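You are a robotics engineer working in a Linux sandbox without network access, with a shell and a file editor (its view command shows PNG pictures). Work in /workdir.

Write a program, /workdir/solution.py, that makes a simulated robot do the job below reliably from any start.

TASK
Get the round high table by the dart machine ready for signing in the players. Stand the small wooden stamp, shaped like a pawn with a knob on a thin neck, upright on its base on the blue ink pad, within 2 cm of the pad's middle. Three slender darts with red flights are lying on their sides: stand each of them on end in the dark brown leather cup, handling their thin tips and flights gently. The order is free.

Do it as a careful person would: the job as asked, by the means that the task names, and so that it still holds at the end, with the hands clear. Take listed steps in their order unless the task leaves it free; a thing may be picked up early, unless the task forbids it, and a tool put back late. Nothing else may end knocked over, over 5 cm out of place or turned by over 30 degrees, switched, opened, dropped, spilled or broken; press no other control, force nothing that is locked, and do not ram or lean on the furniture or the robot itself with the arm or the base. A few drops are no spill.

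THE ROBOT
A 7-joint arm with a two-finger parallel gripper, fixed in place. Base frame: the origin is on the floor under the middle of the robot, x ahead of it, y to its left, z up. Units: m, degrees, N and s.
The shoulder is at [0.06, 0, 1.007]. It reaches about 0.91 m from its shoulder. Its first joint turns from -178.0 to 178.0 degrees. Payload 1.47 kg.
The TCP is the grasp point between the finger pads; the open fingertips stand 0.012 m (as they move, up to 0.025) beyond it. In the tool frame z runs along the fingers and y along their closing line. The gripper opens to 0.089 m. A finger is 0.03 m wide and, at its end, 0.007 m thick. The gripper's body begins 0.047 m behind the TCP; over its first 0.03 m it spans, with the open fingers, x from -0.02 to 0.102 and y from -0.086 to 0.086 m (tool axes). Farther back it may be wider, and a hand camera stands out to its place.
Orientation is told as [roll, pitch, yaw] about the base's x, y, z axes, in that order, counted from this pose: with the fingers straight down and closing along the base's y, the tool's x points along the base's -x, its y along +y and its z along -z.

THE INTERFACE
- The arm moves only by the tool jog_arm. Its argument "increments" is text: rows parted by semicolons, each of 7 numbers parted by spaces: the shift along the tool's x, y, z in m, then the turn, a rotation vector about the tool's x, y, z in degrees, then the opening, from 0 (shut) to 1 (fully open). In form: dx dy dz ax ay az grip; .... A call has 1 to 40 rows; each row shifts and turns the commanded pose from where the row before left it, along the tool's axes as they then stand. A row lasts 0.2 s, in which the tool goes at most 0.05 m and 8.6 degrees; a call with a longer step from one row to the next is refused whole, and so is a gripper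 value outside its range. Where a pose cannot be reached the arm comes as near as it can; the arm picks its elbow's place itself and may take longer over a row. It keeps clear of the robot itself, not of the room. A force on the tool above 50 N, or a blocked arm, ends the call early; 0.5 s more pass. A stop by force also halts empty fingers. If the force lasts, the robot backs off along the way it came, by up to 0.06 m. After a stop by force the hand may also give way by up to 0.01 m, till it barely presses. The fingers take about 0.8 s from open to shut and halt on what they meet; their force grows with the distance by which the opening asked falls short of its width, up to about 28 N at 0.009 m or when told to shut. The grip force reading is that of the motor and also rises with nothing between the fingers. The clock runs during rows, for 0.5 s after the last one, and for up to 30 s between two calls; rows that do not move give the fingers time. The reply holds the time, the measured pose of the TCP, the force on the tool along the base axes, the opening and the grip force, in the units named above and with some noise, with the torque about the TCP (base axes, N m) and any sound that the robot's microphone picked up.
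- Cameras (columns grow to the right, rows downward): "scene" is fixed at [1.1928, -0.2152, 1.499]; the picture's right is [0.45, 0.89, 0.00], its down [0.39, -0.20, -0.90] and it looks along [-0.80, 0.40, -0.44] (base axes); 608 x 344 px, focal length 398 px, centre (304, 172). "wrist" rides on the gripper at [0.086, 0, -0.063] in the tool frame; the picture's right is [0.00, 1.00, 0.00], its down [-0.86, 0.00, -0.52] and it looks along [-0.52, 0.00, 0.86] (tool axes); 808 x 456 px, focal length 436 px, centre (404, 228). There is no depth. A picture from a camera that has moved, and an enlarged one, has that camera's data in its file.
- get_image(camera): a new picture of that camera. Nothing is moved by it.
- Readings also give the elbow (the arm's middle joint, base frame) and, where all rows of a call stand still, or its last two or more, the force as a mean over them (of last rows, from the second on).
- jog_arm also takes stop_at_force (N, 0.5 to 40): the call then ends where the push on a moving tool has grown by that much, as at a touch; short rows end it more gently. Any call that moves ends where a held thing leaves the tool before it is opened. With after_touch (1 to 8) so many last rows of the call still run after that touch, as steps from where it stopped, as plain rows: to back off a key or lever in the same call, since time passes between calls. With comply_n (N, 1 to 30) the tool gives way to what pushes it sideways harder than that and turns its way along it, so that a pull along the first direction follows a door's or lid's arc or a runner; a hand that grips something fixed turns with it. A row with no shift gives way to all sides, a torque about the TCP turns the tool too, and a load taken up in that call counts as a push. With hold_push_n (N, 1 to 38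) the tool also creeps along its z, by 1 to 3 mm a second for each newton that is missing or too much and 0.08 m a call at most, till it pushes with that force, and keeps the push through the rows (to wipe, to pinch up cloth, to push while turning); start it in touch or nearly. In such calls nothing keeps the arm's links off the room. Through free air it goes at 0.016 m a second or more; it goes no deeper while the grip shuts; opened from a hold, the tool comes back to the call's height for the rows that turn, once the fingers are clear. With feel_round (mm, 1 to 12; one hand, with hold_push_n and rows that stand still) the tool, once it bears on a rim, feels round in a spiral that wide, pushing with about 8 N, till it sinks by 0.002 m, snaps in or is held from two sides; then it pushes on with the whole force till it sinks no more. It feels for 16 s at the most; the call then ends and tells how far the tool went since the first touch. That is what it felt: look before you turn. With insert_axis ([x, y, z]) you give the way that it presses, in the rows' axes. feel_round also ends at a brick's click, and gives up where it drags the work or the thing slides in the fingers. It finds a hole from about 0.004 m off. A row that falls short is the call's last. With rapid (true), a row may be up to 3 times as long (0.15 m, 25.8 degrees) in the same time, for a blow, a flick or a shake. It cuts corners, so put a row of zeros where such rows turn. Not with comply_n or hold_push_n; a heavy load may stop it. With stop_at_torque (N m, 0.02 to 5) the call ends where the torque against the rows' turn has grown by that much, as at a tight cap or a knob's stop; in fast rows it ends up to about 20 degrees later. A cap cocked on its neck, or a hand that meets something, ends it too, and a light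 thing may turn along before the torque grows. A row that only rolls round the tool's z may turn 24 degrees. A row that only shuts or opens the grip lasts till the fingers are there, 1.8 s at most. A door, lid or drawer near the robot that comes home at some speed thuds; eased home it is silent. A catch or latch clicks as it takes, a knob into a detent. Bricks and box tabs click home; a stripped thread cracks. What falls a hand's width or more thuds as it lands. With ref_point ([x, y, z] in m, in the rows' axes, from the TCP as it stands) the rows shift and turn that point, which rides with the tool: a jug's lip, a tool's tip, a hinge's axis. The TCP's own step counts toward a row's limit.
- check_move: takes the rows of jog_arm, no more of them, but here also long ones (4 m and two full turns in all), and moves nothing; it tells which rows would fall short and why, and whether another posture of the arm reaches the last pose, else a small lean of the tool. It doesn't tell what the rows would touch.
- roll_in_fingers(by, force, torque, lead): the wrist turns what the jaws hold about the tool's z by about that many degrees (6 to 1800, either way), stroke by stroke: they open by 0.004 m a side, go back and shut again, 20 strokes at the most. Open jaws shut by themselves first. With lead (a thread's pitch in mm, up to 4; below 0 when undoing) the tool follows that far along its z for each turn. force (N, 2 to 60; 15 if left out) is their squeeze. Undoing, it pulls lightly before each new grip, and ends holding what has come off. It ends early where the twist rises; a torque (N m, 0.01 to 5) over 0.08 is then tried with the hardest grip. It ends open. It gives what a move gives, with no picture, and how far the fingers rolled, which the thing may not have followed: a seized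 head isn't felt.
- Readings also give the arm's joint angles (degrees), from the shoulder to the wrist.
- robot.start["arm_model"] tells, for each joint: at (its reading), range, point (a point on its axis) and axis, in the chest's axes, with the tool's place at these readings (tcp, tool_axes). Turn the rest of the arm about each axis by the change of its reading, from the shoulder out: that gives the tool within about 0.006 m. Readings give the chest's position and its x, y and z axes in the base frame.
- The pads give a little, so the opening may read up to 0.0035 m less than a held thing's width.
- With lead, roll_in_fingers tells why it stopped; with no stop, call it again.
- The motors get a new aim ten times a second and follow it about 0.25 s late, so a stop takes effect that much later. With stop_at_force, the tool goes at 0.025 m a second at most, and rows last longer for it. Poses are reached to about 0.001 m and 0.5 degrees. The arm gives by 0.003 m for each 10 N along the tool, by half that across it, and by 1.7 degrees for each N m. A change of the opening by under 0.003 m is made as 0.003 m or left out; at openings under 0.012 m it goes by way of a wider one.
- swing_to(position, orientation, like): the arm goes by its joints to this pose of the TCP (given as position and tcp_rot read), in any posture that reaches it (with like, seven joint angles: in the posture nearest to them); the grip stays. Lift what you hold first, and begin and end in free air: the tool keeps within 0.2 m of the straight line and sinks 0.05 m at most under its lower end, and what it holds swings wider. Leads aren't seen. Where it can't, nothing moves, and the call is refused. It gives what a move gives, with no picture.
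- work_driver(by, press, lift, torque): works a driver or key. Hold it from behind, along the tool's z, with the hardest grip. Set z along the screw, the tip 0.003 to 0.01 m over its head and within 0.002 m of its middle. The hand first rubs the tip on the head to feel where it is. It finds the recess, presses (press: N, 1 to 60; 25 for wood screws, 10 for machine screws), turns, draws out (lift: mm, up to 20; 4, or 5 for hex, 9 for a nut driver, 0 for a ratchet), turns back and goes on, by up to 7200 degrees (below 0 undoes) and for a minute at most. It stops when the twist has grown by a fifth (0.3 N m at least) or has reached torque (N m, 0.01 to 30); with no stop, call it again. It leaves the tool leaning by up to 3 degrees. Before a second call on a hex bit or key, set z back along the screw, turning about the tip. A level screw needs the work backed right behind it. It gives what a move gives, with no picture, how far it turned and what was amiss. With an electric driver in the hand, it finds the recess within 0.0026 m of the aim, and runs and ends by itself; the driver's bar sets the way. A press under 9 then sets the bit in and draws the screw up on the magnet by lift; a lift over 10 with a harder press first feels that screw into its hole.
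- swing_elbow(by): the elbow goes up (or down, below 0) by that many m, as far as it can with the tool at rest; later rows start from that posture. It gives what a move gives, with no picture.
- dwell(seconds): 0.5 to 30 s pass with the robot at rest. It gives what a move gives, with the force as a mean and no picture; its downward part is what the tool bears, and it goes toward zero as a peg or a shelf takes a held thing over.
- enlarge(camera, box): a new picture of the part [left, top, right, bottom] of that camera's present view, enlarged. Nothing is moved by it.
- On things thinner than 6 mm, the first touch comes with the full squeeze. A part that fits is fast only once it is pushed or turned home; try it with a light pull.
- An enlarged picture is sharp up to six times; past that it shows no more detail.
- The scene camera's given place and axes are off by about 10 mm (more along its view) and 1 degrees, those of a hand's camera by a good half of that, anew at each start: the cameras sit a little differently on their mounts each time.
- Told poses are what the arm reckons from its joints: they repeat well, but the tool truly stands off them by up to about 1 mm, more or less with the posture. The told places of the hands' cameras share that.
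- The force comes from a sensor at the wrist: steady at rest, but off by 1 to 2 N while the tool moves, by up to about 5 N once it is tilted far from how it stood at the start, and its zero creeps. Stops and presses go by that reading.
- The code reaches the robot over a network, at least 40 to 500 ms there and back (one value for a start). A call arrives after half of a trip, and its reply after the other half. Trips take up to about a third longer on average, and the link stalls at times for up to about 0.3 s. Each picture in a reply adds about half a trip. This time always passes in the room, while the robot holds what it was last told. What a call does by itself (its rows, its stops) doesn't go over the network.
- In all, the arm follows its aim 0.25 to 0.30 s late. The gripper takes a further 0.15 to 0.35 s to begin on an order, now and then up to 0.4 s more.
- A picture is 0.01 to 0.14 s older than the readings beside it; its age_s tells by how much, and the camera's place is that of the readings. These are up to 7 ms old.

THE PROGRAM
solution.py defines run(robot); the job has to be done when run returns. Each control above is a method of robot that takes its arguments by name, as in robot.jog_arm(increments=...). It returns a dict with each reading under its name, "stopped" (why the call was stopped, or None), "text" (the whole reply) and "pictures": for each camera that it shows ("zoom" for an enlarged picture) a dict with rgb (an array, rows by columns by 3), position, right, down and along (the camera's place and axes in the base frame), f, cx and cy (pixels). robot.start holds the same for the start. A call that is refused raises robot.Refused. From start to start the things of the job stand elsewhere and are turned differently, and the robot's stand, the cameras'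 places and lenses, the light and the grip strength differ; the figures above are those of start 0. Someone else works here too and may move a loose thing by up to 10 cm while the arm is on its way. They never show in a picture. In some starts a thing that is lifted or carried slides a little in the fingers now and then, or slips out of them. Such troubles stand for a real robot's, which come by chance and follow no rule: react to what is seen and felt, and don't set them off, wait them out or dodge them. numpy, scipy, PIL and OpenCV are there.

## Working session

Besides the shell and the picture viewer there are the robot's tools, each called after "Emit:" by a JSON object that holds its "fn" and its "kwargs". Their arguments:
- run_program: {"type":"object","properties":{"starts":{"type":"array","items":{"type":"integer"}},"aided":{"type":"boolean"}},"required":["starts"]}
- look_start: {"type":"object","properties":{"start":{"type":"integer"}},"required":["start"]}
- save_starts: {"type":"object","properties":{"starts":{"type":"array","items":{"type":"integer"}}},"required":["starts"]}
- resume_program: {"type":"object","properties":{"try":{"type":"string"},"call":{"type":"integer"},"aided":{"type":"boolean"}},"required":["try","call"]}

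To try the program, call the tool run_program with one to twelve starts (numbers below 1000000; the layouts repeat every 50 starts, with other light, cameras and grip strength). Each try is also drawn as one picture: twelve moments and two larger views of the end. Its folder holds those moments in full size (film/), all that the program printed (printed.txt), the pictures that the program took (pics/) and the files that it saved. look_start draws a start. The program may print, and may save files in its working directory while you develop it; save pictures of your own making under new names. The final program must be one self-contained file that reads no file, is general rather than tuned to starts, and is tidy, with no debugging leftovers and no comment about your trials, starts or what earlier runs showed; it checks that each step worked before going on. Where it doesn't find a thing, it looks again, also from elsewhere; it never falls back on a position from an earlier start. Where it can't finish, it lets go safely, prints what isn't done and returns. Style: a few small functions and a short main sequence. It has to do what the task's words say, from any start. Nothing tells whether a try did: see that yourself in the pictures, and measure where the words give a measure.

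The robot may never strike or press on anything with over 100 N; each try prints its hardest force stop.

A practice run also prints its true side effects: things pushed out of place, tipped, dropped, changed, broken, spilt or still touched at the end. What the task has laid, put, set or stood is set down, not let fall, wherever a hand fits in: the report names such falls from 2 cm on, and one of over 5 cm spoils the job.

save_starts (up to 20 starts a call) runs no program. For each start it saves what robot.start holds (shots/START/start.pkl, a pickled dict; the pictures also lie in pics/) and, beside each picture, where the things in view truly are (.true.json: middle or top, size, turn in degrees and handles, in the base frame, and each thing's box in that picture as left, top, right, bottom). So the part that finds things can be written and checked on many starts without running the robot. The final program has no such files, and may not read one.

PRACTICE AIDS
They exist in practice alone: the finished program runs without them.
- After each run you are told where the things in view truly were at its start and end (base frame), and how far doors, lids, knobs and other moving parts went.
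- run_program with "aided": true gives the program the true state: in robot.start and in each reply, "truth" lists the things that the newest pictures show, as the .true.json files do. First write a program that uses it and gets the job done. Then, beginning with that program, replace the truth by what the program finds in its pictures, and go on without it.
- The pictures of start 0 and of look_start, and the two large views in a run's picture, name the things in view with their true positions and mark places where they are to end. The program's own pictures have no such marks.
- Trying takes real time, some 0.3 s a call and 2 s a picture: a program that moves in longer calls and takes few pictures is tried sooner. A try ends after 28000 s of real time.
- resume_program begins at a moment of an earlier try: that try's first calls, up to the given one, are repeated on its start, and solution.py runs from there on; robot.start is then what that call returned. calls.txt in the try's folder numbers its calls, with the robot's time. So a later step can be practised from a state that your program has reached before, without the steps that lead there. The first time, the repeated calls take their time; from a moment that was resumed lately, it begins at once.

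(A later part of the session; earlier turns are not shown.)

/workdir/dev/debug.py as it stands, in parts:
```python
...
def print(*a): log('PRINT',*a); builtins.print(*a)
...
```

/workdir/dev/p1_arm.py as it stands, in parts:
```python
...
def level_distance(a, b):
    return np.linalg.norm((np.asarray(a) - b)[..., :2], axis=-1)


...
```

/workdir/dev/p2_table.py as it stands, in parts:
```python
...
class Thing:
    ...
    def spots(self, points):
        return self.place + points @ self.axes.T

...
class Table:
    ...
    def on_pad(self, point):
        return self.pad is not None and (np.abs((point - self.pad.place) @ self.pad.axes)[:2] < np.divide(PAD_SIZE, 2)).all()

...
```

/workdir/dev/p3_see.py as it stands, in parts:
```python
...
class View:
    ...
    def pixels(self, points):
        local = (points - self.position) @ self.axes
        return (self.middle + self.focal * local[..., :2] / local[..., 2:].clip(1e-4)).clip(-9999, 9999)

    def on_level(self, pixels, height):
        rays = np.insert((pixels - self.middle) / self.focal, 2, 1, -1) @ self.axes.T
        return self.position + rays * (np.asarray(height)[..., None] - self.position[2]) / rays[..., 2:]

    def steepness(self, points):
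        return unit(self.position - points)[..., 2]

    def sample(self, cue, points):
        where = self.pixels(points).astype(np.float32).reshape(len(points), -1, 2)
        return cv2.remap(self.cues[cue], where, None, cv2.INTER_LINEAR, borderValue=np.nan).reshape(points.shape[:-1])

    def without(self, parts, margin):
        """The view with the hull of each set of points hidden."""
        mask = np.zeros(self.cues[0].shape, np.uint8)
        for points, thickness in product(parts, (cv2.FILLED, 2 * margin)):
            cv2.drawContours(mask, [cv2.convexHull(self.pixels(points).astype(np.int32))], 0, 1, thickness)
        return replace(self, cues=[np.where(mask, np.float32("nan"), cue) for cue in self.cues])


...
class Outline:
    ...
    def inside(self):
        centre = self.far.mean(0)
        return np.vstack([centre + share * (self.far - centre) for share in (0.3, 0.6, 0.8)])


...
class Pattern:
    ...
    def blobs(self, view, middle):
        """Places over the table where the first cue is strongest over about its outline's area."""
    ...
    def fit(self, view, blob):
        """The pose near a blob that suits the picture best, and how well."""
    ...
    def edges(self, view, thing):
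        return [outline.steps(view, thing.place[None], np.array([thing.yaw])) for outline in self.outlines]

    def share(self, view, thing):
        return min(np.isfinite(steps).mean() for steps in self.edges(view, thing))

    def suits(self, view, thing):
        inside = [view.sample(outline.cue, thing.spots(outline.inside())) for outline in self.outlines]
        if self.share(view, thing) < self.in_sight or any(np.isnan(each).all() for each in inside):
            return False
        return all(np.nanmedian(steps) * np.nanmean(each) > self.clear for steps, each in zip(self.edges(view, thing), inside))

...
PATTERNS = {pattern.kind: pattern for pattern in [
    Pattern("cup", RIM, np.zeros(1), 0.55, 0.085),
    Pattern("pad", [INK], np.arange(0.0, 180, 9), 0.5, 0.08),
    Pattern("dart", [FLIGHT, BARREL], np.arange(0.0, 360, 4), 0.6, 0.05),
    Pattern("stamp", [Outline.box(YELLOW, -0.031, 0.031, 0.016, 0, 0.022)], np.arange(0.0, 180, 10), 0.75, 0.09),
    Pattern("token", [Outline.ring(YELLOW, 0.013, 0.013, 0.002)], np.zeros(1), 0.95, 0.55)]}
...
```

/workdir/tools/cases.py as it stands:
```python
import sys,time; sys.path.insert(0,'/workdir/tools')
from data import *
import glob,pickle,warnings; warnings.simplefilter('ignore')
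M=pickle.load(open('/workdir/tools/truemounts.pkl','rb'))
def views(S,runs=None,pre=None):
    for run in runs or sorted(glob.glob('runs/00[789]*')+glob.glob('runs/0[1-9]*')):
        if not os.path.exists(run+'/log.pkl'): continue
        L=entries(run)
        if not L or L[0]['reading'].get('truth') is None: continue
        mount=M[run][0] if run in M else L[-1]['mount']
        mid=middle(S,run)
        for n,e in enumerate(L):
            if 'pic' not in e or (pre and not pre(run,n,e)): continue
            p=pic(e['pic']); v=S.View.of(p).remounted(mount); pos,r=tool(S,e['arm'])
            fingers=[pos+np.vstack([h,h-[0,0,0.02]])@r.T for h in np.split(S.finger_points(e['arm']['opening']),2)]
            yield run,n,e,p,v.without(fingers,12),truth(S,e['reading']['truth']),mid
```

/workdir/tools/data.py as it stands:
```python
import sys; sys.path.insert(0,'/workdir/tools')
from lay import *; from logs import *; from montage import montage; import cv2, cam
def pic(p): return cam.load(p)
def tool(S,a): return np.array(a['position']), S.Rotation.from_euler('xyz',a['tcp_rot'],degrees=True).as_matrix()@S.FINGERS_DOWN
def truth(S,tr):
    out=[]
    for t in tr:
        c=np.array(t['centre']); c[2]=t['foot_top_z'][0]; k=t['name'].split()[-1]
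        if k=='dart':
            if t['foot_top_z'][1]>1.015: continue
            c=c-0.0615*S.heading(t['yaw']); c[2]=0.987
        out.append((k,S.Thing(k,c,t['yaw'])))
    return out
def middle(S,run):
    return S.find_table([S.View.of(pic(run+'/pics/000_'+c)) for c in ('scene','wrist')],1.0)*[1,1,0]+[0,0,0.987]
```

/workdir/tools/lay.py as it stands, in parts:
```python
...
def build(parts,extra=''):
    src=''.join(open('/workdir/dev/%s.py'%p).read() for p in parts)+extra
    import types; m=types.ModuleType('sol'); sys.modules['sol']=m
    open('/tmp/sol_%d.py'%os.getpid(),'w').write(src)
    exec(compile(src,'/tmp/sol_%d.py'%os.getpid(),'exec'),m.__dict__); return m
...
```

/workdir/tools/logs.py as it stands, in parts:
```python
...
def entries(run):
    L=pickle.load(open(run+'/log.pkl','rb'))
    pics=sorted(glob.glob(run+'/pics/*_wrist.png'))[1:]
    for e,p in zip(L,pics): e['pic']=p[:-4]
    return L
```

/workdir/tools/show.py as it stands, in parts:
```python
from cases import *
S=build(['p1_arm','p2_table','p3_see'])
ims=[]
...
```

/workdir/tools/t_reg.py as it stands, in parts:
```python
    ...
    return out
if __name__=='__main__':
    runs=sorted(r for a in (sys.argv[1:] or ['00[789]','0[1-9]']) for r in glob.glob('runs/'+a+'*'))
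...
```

View /workdir/view/m.png

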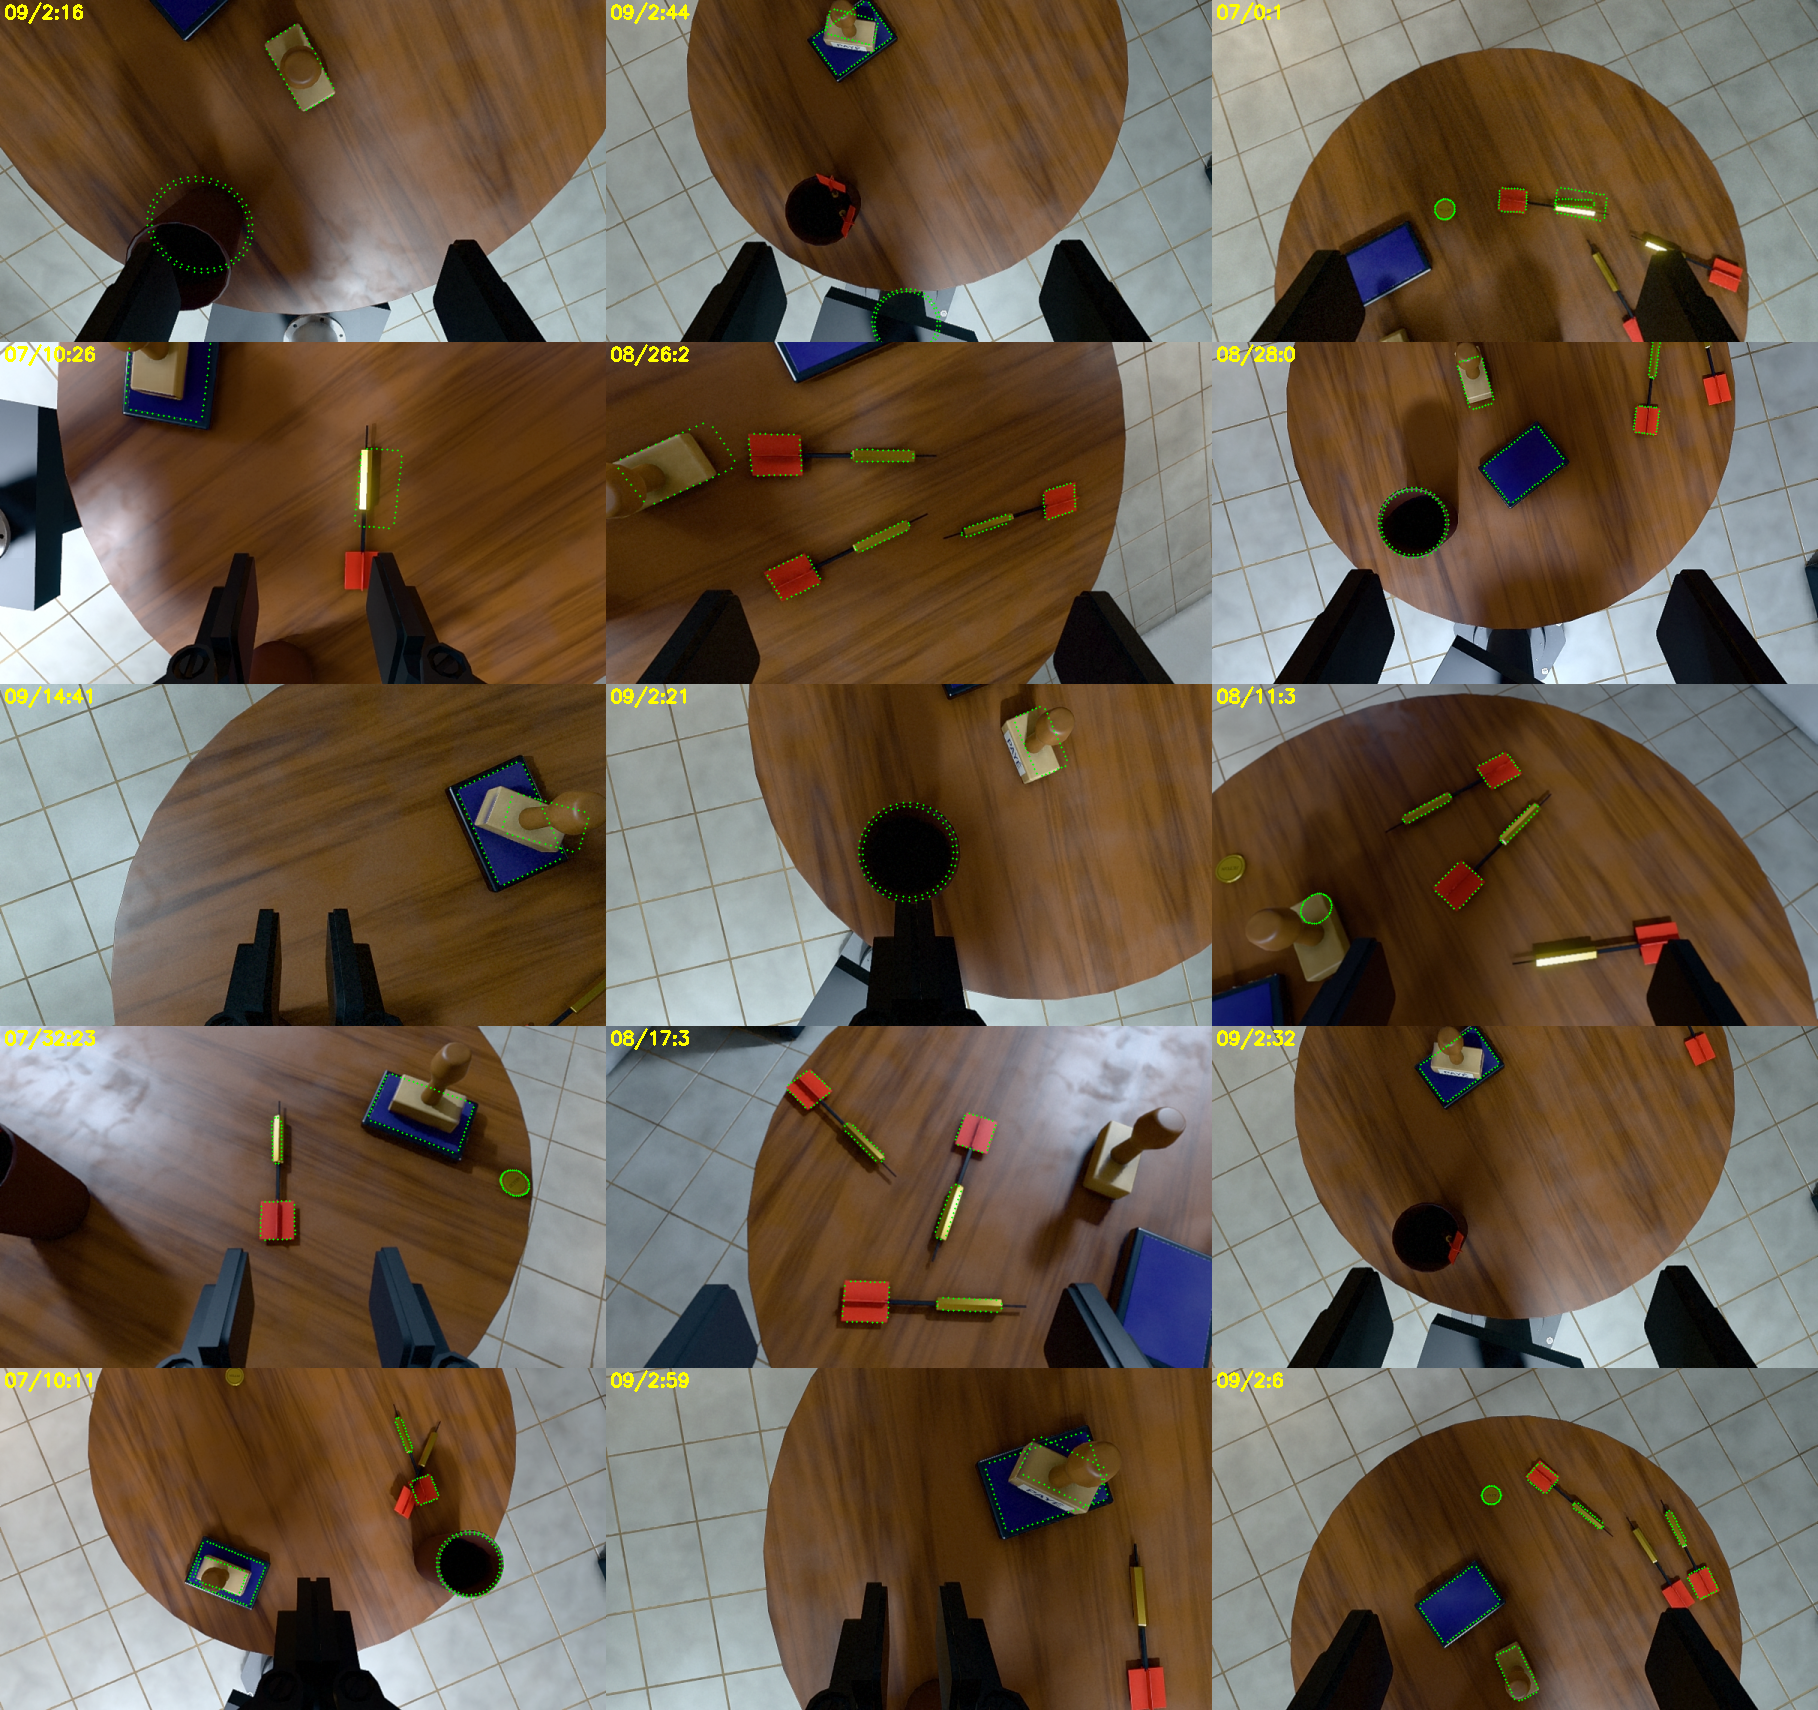

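```bash
cd /workdir && cat > tools/t_cl.py <<'E'
from cases import *
from multiprocessing import Pool
S=build(['p1_arm','p2_table','p3_see'])
def one(run):
    out=[]
    for run,n,e,p,v,tr,mid in views(S,[run]):
        L=entries(run); T=S.Table(mid,[S.replace(t,doubt=0.01) for x in L for k,t in truth(S,x['reading']['truth']) if k=='pad'][:1])
        load=e['load'] is not None
        kinds=list(S.PATTERNS) if not load else ['pad'] if len(e['load'])>9 else ['cup']
        c=lambda t:t.spots(S.PATTERNS[t.kind].centre)
        name=run[6:].replace('_start','/')+':'+str(n)
        for k in kinds:
            P=S.PATTERNS[k]; ok=[]
            for blob in P.blobs(v,mid):
                sc,s=P.fit(v,blob); raised=v.on_level(v.pixels(c(s)),blob[2]+S.PAD_HEIGHT)
                if k in('stamp','dart') and T.on_pad(raised): sc,s=P.fit(v,raised)
                ts=[t for kk,t in tr if kk==k]; err=min([1000*S.level_distance(c(t),c(s)) for t in ts]+[999])
                ins=[v.sample(o.cue,s.spots(o.inside())) for o in P.outlines]; ed=P.edges(v,s)
                out.append(dict(k=k,name=name,err=err,share=P.share(v,s),st=v.steepness(blob),d=np.linalg.norm(v.position-blob),med=[np.nanmedian(x) for x in ed],mean=[np.nanmean(x) for x in ed],p25=[np.nanpercentile(x,25) for x in ed],ins=[np.nanmean(x) for x in ins],r=S.level_distance(c(s),mid),load=load))
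                if s.doubt<1.1 and P.suits(v,s): ok.append(s)
            last=P.outlines[-1]
            if last.cue==S.YELLOW: v=v.without([t.spots(np.vstack([last.near,last.far])) for t in ok],3)
    return out
if __name__=='__main__':
    runs=sorted(r for a in (sys.argv[1:] or ['00[789]','0[1-9]']) for r in glob.glob('runs/'+a+'*'))
    R=sum(Pool(2).map(one,runs,1),[]); pickle.dump(R,open('/tmp/cl.pkl','wb'))
E
time python3 tools/t_cl.py; python3 - <<'E'
import pickle,numpy as np
R=pickle.load(open('/tmp/cl.pkl','rb'))
for k,ms in (('cup',.5),('pad',.5),('dart',.6),('stamp',.75),('token',.95)):
    X=[r for r in R if r['k']==k and r['share']>=ms]
    for r in X: r['q']=min(a*b for a,b in zip(r['med'],r['ins']))
    X=[r for r in X if np.isfinite(r['q'])]
    print(k,'true q',np.percentile([r['q'] for r in X if r['err']<5],[0,2,5,10,25,50]).round(2))
    for r in sorted([r for r in X if r['err']>6],key=lambda r:-r['q'])[:14]: print('   ',r['name'].ljust(10),'err %3.0f q %.2f share %.2f st %.2f d %.2f r %.2f'%(r['err'],r['q'],r['share'],r['st'],r['d'],r['r']),np.round(r['med'],2),np.round(r['ins'],2),np.round(r['p25'],2))
E
```

```text
cup true q [0.09 0.11 0.18 0.23 0.3  0.36]
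    07/10:9    err 123 q 0.16 share 0.62 st 0.63 d 0.32 r 0.25 [0.28 0.28] [0.59 0.6 ] [0.01 0.01]
    08/2:0     err 155 q 0.12 share 0.69 st 0.92 d 0.38 r 0.28 [0.17 0.3 ] [0.71 0.73] [0.02 0.01]
    09/2:0     err 160 q 0.10 share 1.00 st 0.92 d 0.40 r 0.28 [0.14 0.21] [0.73 0.75] [0.   0.01]
    09/2:44    err 153 q 0.10 share 0.69 st 0.91 d 0.39 r 0.28 [0.15 0.15] [0.69 0.7 ] [0. 0.]
    09/2:32    err 152 q 0.10 share 0.64 st 0.91 d 0.39 r 0.28 [0.15 0.15] [0.68 0.7 ] [0.01 0.01]
    07/10:13   err 220 q 0.09 share 0.51 st 0.75 d 0.25 r 0.12 [0.29 0.31] [0.4  0.31] [0. 0.]
    09/2:16    err  36 q 0.09 share 0.64 st 0.88 d 0.24 r 0.16 [0.18 0.12] [0.74 0.75] [0.02 0.03]
    09/2:25    err 153 q 0.09 share 0.64 st 0.92 d 0.39 r 0.28 [0.13 0.13] [0.67 0.68] [0. 0.]
    09/2:69    err 153 q 0.09 share 0.69 st 0.91 d 0.39 r 0.28 [0.15 0.13] [0.67 0.69] [0. 0.]
    07/0:0     err 160 q 0.09 share 0.64 st 0.91 d 0.38 r 0.30 [0.12 0.11] [0.77 0.79] [0.   0.01]
    08/6:6     err  97 q 0.07 share 0.58 st 0.65 d 0.28 r 0.15 [0.13 0.16] [0.52 0.53] [0.03 0.03]
    07/0:38    err 160 q 0.07 share 0.67 st 0.91 d 0.38 r 0.30 [0.09 0.1 ] [0.76 0.8 ] [0. 0.]
    08/6:0     err 203 q 0.06 share 0.56 st 0.92 d 0.38 r 0.30 [0.11 0.1 ] [0.59 0.62] [0.01 0.  ]
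    09/2:65    err  40 q 0.06 share 0.82 st 0.83 d 0.24 r 0.17 [0.09 0.11] [0.7 0.7] [0.02 0.02]
pad true q [0.11 0.14 0.16 0.17 0.19 0.26]
    07/10:32   err   7 q 0.16 share 1.00 st 0.79 d 0.42 r 0.19 [0.45] [0.35] [0.3]
    08/31:2    err 411 q 0.01 share 1.00 st 0.82 d 0.33 r 0.33 [0.03] [0.2] [-0.]
    07/32:13   err  75 q 0.00 share 0.66 st 0.71 d 0.45 r 0.13 [0.] [0.1] [0.]
    09/2:40    err  22 q 0.00 share 0.92 st 0.67 d 0.41 r 0.13 [0.] [0.31] [0.]
dart true q [-0.    0.    0.    0.25  0.57  0.66]
    07/10:33   err 999 q 0.01 share 1.00 st 0.91 d 0.50 r 0.26 [0.17 0.07] [0.78 0.18] [0.01 0.03]
    07/10:5    err 125 q 0.01 share 1.00 st 0.81 d 0.37 r 0.28 [0.04 0.04] [0.26 0.24] [0.01 0.  ]
    07/10:19   err 165 q 0.01 share 0.62 st 0.91 d 0.32 r 0.26 [0.03 0.05] [0.24 0.28] [ 0. -0.]
    07/0:37    err 999 q 0.01 share 1.00 st 0.99 d 0.32 r 0.14 [0.07 0.05] [0.79 0.15] [ 0. -0.]
    07/10:15   err  98 q 0.01 share 1.00 st 0.93 d 0.48 r 0.25 [0.03 0.03] [0.24 0.31] [0.01 0.  ]
    07/10:23   err 286 q 0.01 share 1.00 st 0.99 d 0.34 r 0.22 [0.1  0.03] [0.95 0.22] [ 0. -0.]
    08/6:3     err  80 q 0.01 share 1.00 st 0.72 d 0.39 r 0.27 [0.03 0.04] [0.16 0.3 ] [0.01 0.  ]
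    07/10:26   err 249 q 0.00 share 0.88 st 0.87 d 0.32 r 0.25 [0.02 0.03] [0.21 0.87] [0.   0.01]
    08/6:0     err 184 q 0.00 share 1.00 st 0.95 d 0.46 r 0.22 [0.04 0.03] [0.19 0.13] [-0.01  0.  ]
    07/1:40    err 999 q 0.00 share 1.00 st 0.97 d 0.44 r 0.24 [0.01 0.05] [0.31 0.26] [0. 0.]
    08/6:5     err 156 q 0.00 share 1.00 st 0.99 d 0.32 r 0.21 [0.04 0.02] [0.17 0.19] [-0.01 -0.01]
    07/0:30    err 220 q 0.00 share 1.00 st 0.99 d 0.32 r 0.10 [0.32 0.03] [0.97 0.12] [0.1 0. ]
    07/32:5    err 114 q 0.00 share 0.93 st 0.72 d 0.41 r 0.15 [0.02 0.05] [0.17 0.1 ] [-0.01  0.01]
    07/10:6    err 106 q 0.00 share 1.00 st 0.65 d 0.30 r 0.25 [0.01 0.04] [0.25 0.12] [-0.    0.02]
stamp true q [0.   0.07 0.12 0.13 0.17 0.31]
    09/2:28    err   9 q 0.61 share 0.88 st 0.68 d 0.39 r 0.12 [0.9] [0.68] [0.85]
    08/28:0    err  14 q 0.49 share 1.00 st 0.93 d 0.44 r 0.08 [0.64] [0.77] [0.09]
    07/10:23   err   7 q 0.40 share 0.75 st 0.75 d 0.43 r 0.19 [0.74] [0.55] [-0.]
    08/26:2    err  20 q 0.39 share 1.00 st 0.93 d 0.26 r 0.09 [0.58] [0.67] [0.]
    07/10:32   err   7 q 0.39 share 0.75 st 0.75 d 0.43 r 0.19 [0.72] [0.54] [0.]
    09/2:26    err   7 q 0.32 share 0.75 st 0.99 d 0.43 r 0.11 [0.6] [0.52] [0.]
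    09/2:21    err  10 q 0.31 share 1.00 st 0.89 d 0.35 r 0.03 [0.56] [0.55] [0.03]
    09/2:11    err   8 q 0.27 share 0.75 st 0.90 d 0.29 r 0.03 [0.46] [0.6] [0.07]
    09/2:37    err   6 q 0.26 share 1.00 st 0.91 d 0.29 r 0.11 [0.41] [0.63] [0.]
    09/2:25    err   8 q 0.19 share 1.00 st 0.92 d 0.46 r 0.12 [0.32] [0.6] [0.]
    09/2:44    err   7 q 0.19 share 1.00 st 0.92 d 0.46 r 0.12 [0.31] [0.6] [0.]
    09/2:54    err   8 q 0.16 share 1.00 st 0.92 d 0.46 r 0.12 [0.28] [0.58] [0.]
    09/2:69    err   7 q 0.16 share 1.00 st 0.92 d 0.46 r 0.12 [0.26] [0.6] [0.02]
    09/14:41   err  12 q 0.13 share 1.00 st 0.83 d 0.32 r 0.14 [0.3] [0.44] [0.02]
token true q [0.48 0.62 0.63 0.68 0.73 0.79]
    08/11:3    err  92 q 0.63 share 1.00 st 0.85 d 0.34 r 0.12 [0.64] [0.99] [0.19]
    07/32:28   err  88 q 0.44 share 1.00 st 0.92 d 0.48 r 0.22 [0.48] [0.93] [0.26]
    08/11:3    err 294 q 0.43 share 1.00 st 0.99 d 0.29 r 0.10 [0.46] [0.95] [0.19]
    09/2:62    err 149 q 0.40 share 1.00 st 0.75 d 0.38 r 0.13 [0.42] [0.95] [0.02]
    09/2:4     err 255 q 0.38 share 1.00 st 0.90 d 0.33 r 0.05 [0.41] [0.93] [0.1]
    09/2:10    err 212 q 0.36 share 1.00 st 0.85 d 0.34 r 0.02 [0.38] [0.95] [0.01]
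    09/2:57    err 164 q 0.36 share 1.00 st 0.82 d 0.34 r 0.15 [0.41] [0.86] [-0.01]
    07/32:23   err 102 q 0.35 share 1.00 st 0.77 d 0.37 r 0.23 [0.4] [0.88] [0.2]
    08/8:1     err 213 q 0.34 share 1.00 st 0.95 d 0.44 r 0.09 [0.4] [0.84] [0.05]
    07/0:14    err 301 q 0.33 share 1.00 st 0.98 d 0.26 r 0.20 [0.39] [0.83] [0.25]
    08/26:4    err 288 q 0.32 share 1.00 st 0.85 d 0.31 r 0.12 [0.44] [0.74] [0.04]
    09/2:28    err 145 q 0.29 share 1.00 st 0.68 d 0.42 r 0.14 [0.3] [0.96] [0.02]
    09/2:40    err 148 q 0.28 share 1.00 st 0.63 d 0.45 r 0.14 [0.31] [0.91] [0.03]
    07/1:35    err 184 q 0.28 share 1.00 st 0.74 d 0.37 r 0.12 [0.28] [0.98] [0.]
real	0m58.760s
user	1m50.456s
sys	0m3.116s
```

```bash
cd /workdir && python3 - <<'E'
import pickle,numpy as np
R=pickle.load(open('/tmp/cl.pkl','rb'))
X=[r for r in R if r['k']=='cup' and r['share']>=.45]
T=[r for r in X if r['err']<5]
for key in ('med','ins','p25','mean'): print(key,np.percentile([r[key] for r in T],[0,2,5,10,25,50],axis=0).round(2).T)
print('r',np.percentile([r['r'] for r in T],[50,90,100]))
for r in sorted(T,key=lambda r:min(r['med']))[:10]: print(r['name'].ljust(10),'share %.2f st %.2f d %.2f r %.2f'%(r['share'],r['st'],r['d'],r['r']),r['load'],np.round(r['med'],2),np.round(r['ins'],2),np.round(r['p25'],2))
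print()
for r in sorted(T,key=lambda r:min(r['ins']))[:6]: print(r['name'].ljust(10),'share %.2f st %.2f d %.2f r %.2f'%(r['share'],r['st'],r['d'],r['r']),r['load'],np.round(r['med'],2),np.round(r['ins'],2),np.round(r['p25'],2))
print()
for r in sorted(T,key=lambda r:r['share'])[:10]: print(r['name'].ljust(10),'share %.2f st %.2f d %.2f r %.2f'%(r['share'],r['st'],r['d'],r['r']),r['load'],np.round(r['med'],2),np.round(r['ins'],2),np.round(r['p25'],2))
X=[r for r in R if r['k']=='stamp' and r['share']>=.75]
for r in X: r['q']=r['med'][0]*r['ins'][0]
print('stamp false')
for r in sorted([r for r in X if r['err']>30 and r['q']==r['q']],key=lambda r:-r['q'])[:8]: print(r['name'].ljust(10),'share %.2f st %.2f d %.2f r %.2f'%(r['share'],r['st'],r['d'],r['r']),r['load'],np.round(r['med'],2),np.round(r['ins'],2),np.round(r['p25'],2))
print('stamp true steep')
for r in sorted([r for r in X if r['err']<30 and r['st']>0.85],key=lambda r:r['q'])[:22]: print(r['name'].ljust(10),'err %.0f share %.2f st %.2f d %.2f r %.2f'%(r['err'],r['share'],r['st'],r['d'],r['r']),r['load'],np.round(r['med'],2),np.round(r['ins'],2),np.round(r['p25'],2))
E
```

```text
med [[0.11 0.16 0.26 0.37 0.41 0.46]
 [0.12 0.19 0.24 0.26 0.33 0.4 ]]
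ins [[0.55 0.69 0.74 0.85 0.92 0.95]
 [0.53 0.69 0.75 0.87 0.94 0.98]]
p25 [[-0.05 -0.    0.07  0.11  0.2   0.32]
 [ 0.05  0.06  0.07  0.11  0.16  0.23]]
mean [[0.14 0.21 0.3  0.34 0.4  0.45]
 [0.19 0.22 0.26 0.27 0.32 0.37]]
r [0.1973657  0.23289881 0.25367827]
09/14:44   share 0.51 st 1.00 d 0.25 r 0.18 False [0.11 0.47] [0.96 0.99] [0.07 0.26]
09/2:43    share 0.64 st 0.76 d 0.17 r 0.20 True [0.38 0.12] [0.92 0.93] [0.29 0.07]
07/0:13    share 0.84 st 1.00 d 0.23 r 0.15 False [0.13 0.52] [0.92 0.98] [0.07 0.14]
08/37:5    share 1.00 st 1.00 d 0.24 r 0.12 False [0.13 0.58] [0.92 0.98] [0.07 0.16]
07/0:29    share 0.60 st 0.77 d 0.16 r 0.15 True [0.29 0.14] [0.68 0.68] [0.1  0.06]
07/0:12    share 0.76 st 0.77 d 0.16 r 0.15 True [0.37 0.18] [0.79 0.82] [0.17 0.08]
08/6:5     share 1.00 st 1.00 d 0.24 r 0.24 False [0.19 0.64] [0.93 0.99] [0.08 0.16]
09/2:30    share 1.00 st 0.71 d 0.21 r 0.20 True [0.43 0.2 ] [0.96 0.98] [0.33 0.13]
09/2:31    share 0.78 st 0.71 d 0.17 r 0.20 True [0.71 0.2 ] [0.97 0.98] [0.4  0.12]
07/0:18    share 0.62 st 1.00 d 0.35 r 0.15 False [0.22 0.53] [0.98 0.99] [0.16 0.37]

07/0:28    share 0.80 st 0.75 d 0.20 r 0.15 True [0.41 0.58] [0.55 0.53] [0.16 0.07]
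07/0:35    share 0.69 st 0.74 d 0.20 r 0.15 True [0.62 0.62] [0.56 0.55] [0.24 0.12]
07/0:29    share 0.60 st 0.77 d 0.16 r 0.15 True [0.29 0.14] [0.68 0.68] [0.1  0.06]
07/0:36    share 0.53 st 0.77 d 0.16 r 0.15 True [0.45 0.42] [0.71 0.7 ] [0.25 0.15]
07/10:31   share 0.76 st 0.69 d 0.18 r 0.25 True [0.54 0.56] [0.73 0.72] [0.11 0.08]
07/10:21   share 1.00 st 0.73 d 0.23 r 0.25 True [0.58 0.35] [0.72 0.74] [0.   0.05]

09/14:42   share 0.47 st 1.00 d 0.20 r 0.18 False [0.39 0.24] [0.94 0.97] [-0.05  0.06]
09/14:44   share 0.51 st 1.00 d 0.25 r 0.18 False [0.11 0.47] [0.96 0.99] [0.07 0.26]
09/2:64    share 0.51 st 1.00 d 0.25 r 0.20 False [0.46 0.35] [1. 1.] [0.38 0.22]
07/0:36    share 0.53 st 0.77 d 0.16 r 0.15 True [0.45 0.42] [0.71 0.7 ] [0.25 0.15]
07/1:33    share 0.53 st 0.95 d 0.36 r 0.21 False [0.57 0.37] [0.99 0.98] [0.51 0.28]
07/1:40    share 0.58 st 0.95 d 0.36 r 0.21 False [0.5  0.42] [1.   0.99] [0.43 0.38]
09/2:32    share 0.58 st 0.97 d 0.37 r 0.20 False [0.48 0.27] [0.99 0.99] [0.34 0.22]
09/2:50    share 0.58 st 0.97 d 0.20 r 0.20 False [0.43 0.25] [0.98 0.98] [0.32 0.18]
09/2:60    share 0.58 st 0.97 d 0.20 r 0.20 False [0.45 0.36] [0.98 0.98] [0.4  0.19]
09/2:68    share 0.58 st 0.76 d 0.17 r 0.20 True [0.44 0.28] [0.95 0.97] [0.34 0.19]
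stamp false
07/10:26   share 1.00 st 0.97 d 0.27 r 0.06 False [0.15] [0.64] [0.06]
07/0:1     share 0.90 st 0.98 d 0.42 r 0.11 False [0.18] [0.52] [0.06]
07/1:5     share 0.82 st 0.79 d 0.34 r 0.30 False [0.21] [0.31] [0.]
08/8:1     share 0.93 st 1.00 d 0.40 r 0.05 False [0.12] [0.49] [0.03]
08/31:3    share 0.85 st 0.71 d 0.35 r 0.22 False [0.1] [0.51] [0.02]
08/11:1    share 0.80 st 0.92 d 0.45 r 0.19 False [0.1] [0.46] [0.05]
09/2:70    share 1.00 st 0.84 d 0.51 r 0.32 False [0.23] [0.19] [0.02]
07/10:15   share 1.00 st 0.83 d 0.52 r 0.29 False [0.13] [0.33] [0.]
stamp true steep
07/32:28   err 7 share 1.00 st 0.93 d 0.45 r 0.20 False [0.04] [0.59] [-0.]
07/32:28   err 23 share 1.00 st 0.88 d 0.48 r 0.22 False [0.06] [0.37] [-0.]
09/2:32    err 9 share 1.00 st 0.92 d 0.46 r 0.12 False [0.11] [0.52] [0.]
07/0:22    err 4 share 1.00 st 0.89 d 0.46 r 0.17 False [0.22] [0.53] [0.07]
09/14:1    err 3 share 1.00 st 0.98 d 0.45 r 0.12 False [0.37] [0.31] [0.22]
09/14:39   err 4 share 1.00 st 0.90 d 0.30 r 0.14 False [0.38] [0.31] [0.07]
09/14:38   err 1 share 1.00 st 1.00 d 0.27 r 0.14 False [0.38] [0.31] [0.14]
09/14:38   err 1 share 1.00 st 1.00 d 0.27 r 0.14 False [0.38] [0.31] [0.15]
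07/0:23    err 5 share 1.00 st 0.93 d 0.44 r 0.17 False [0.27] [0.46] [0.03]
09/14:6    err 2 share 1.00 st 0.98 d 0.43 r 0.12 False [0.4] [0.31] [0.27]
08/14:1    err 1 share 1.00 st 0.98 d 0.43 r 0.12 False [0.38] [0.33] [0.3]
07/0:18    err 4 share 1.00 st 0.89 d 0.46 r 0.17 False [0.24] [0.54] [0.]
07/0:38    err 8 share 1.00 st 0.89 d 0.46 r 0.17 False [0.26] [0.51] [0.]
09/14:51   err 1 share 1.00 st 1.00 d 0.27 r 0.14 False [0.39] [0.33] [0.14]
09/14:51   err 1 share 1.00 st 1.00 d 0.27 r 0.14 False [0.39] [0.34] [0.16]
09/14:52   err 5 share 1.00 st 0.90 d 0.30 r 0.14 False [0.42] [0.32] [0.14]
07/0:19    err 5 share 1.00 st 0.93 d 0.44 r 0.17 False [0.3] [0.46] [0.]
09/14:37   err 0 share 1.00 st 1.00 d 0.43 r 0.14 False [0.4] [0.35] [0.21]
09/14:37   err 0 share 1.00 st 1.00 d 0.43 r 0.14 False [0.41] [0.35] [0.21]
09/14:25   err 1 share 1.00 st 1.00 d 0.43 r 0.14 False [0.4] [0.37] [0.23]
09/14:25   err 1 share 1.00 st 1.00 d 0.43 r 0.14 False [0.4] [0.37] [0.23]
09/14:32   err 1 share 1.00 st 1.00 d 0.43 r 0.14 False [0.41] [0.38] [0.24]
```

```bash
cd /workdir && cat > tools/t_col.py <<'E'
from cases import *
S=build(['p1_arm','p2_table','p3_see'])
done=set()
def pre(run,n,e): return run not in done and any('stamp' in t['name'] for t in e['reading']['truth'])
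for run,n,e,p,v,tr,mid in views(S,pre=pre):
    t=[t for k,t in tr if k=='stamp'][0]; c=t.place+0.03*S.UP
    px=v.pixels(c)
    if v.steepness(c)<0.93 or not (60<px[0]<748 and 60<px[1]<330) or e['load'] is not None: continue
    done.add(run)
    pts=t.spots(np.array([(x,y,0.022) for x in (-.026,-.023,.023,.026) for y in (-.01,0,.01)]))
    w=v.pixels(pts).astype(np.float32)[None]; rgb=cv2.remap(cv2.GaussianBlur(p['rgb'],(0,0),1.5),w,None,1)[0].astype(float)
    R,G,B=cv2.split(cv2.GaussianBlur(p['rgb'].astype(np.float32),(0,0),0.7)); wood=(R>1.25*G)&(G>1.25*B)&(R<2.5*G)&(R>30)
    W=np.array([np.median(x[wood]) for x in (R,G,B)]); b=np.median(rgb,0)
    print(run[5:].ljust(12),n,'wood',W.round(),'base',b,'ratio',(b/W).round(2),'g/r %.2f'%((b/W)[1]/(b/W)[0]),'cue',np.nanmedian(v.sample(1,pts)).round(2),'gain %.2f'%np.median((R+B)[wood]/(2*G[wood])))
E
python3 tools/t_col.py
```

```text
007_start0   0 wood [81. 51. 19.] base [89.5 74.  35.5] ratio [1.1  1.45 1.88] g/r 1.32 cue 0.84 gain 1.01
007_start1   0 wood [97. 60. 28.] base [82.5 66.  29.5] ratio [0.85 1.11 1.04] g/r 1.31 cue 1.0 gain 1.06
007_start10  0 wood [73. 41. 16.] base [91.  71.  38.5] ratio [1.24 1.72 2.43] g/r 1.38 cue 0.92 gain 1.10
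007_start32  1 wood [91. 59. 33.] base [155.5 142.5 106.5] ratio [1.71 2.41 3.24] g/r 1.41 cue 0.84 gain 1.06
008_start11  1 wood [65. 38. 13.] base [105.5  94.   62. ] ratio [1.63 2.5  4.84] g/r 1.53 cue 0.95 gain 1.07
008_start13  1 wood [80. 49. 19.] base [86.5 69.  32. ] ratio [1.09 1.42 1.68] g/r 1.31 cue 0.81 gain 1.03
008_start14  1 wood [70. 44. 14.] base [124.5 110.   80. ] ratio [1.77 2.51 5.82] g/r 1.42 cue 0.51 gain 0.98
008_start17  1 wood [86. 54. 28.] base [150. 139. 106.] ratio [1.74 2.56 3.85] g/r 1.47 cue 0.83 gain 1.06
008_start2   0 wood [77. 47. 21.] base [124.  109.5  73. ] ratio [1.62 2.32 3.45] g/r 1.44 cue 0.8 gain 1.05
008_start21  0 wood [111.  72.  39.] base [114.  93.  53.] ratio [1.03 1.29 1.36] g/r 1.25 cue 0.79 gain 1.06
008_start26  0 wood [81. 50. 21.] base [81. 63. 27.] ratio [1.   1.25 1.29] g/r 1.26 cue 0.87 gain 1.04
008_start28  1 wood [72. 40. 14.] base [161.5 145.  108.5] ratio [2.26 3.59 7.75] g/r 1.59 cue 0.88 gain 1.09
008_start31  1 wood [100.  62.  30.] base [180.5 159.5 119. ] ratio [1.81 2.55 4.  ] g/r 1.41 cue 0.74 gain 1.05
008_start37  6 wood [84. 50. 27.] base [119.  99.  69.] ratio [1.42 1.98 2.59] g/r 1.39 cue 0.84 gain 1.10
008_start6   0 wood [93. 57. 30.] base [158.5 139.5 105. ] ratio [1.71 2.45 3.49] g/r 1.43 cue 0.87 gain 1.10
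008_start8   0 wood [66. 40. 16.] base [75.5 63.5 33. ] ratio [1.14 1.57 2.02] g/r 1.38 cue 0.96 gain 1.05
009_start14  1 wood [71. 44. 14.] base [106.5  88.5  64. ] ratio [1.51 2.02 4.6 ] g/r 1.34 cue 0.47 gain 0.98
009_start2   0 wood [76. 46. 20.] base [123.5 109.5  73. ] ratio [1.63 2.36 3.61] g/r 1.45 cue 0.8 gain 1.05
```

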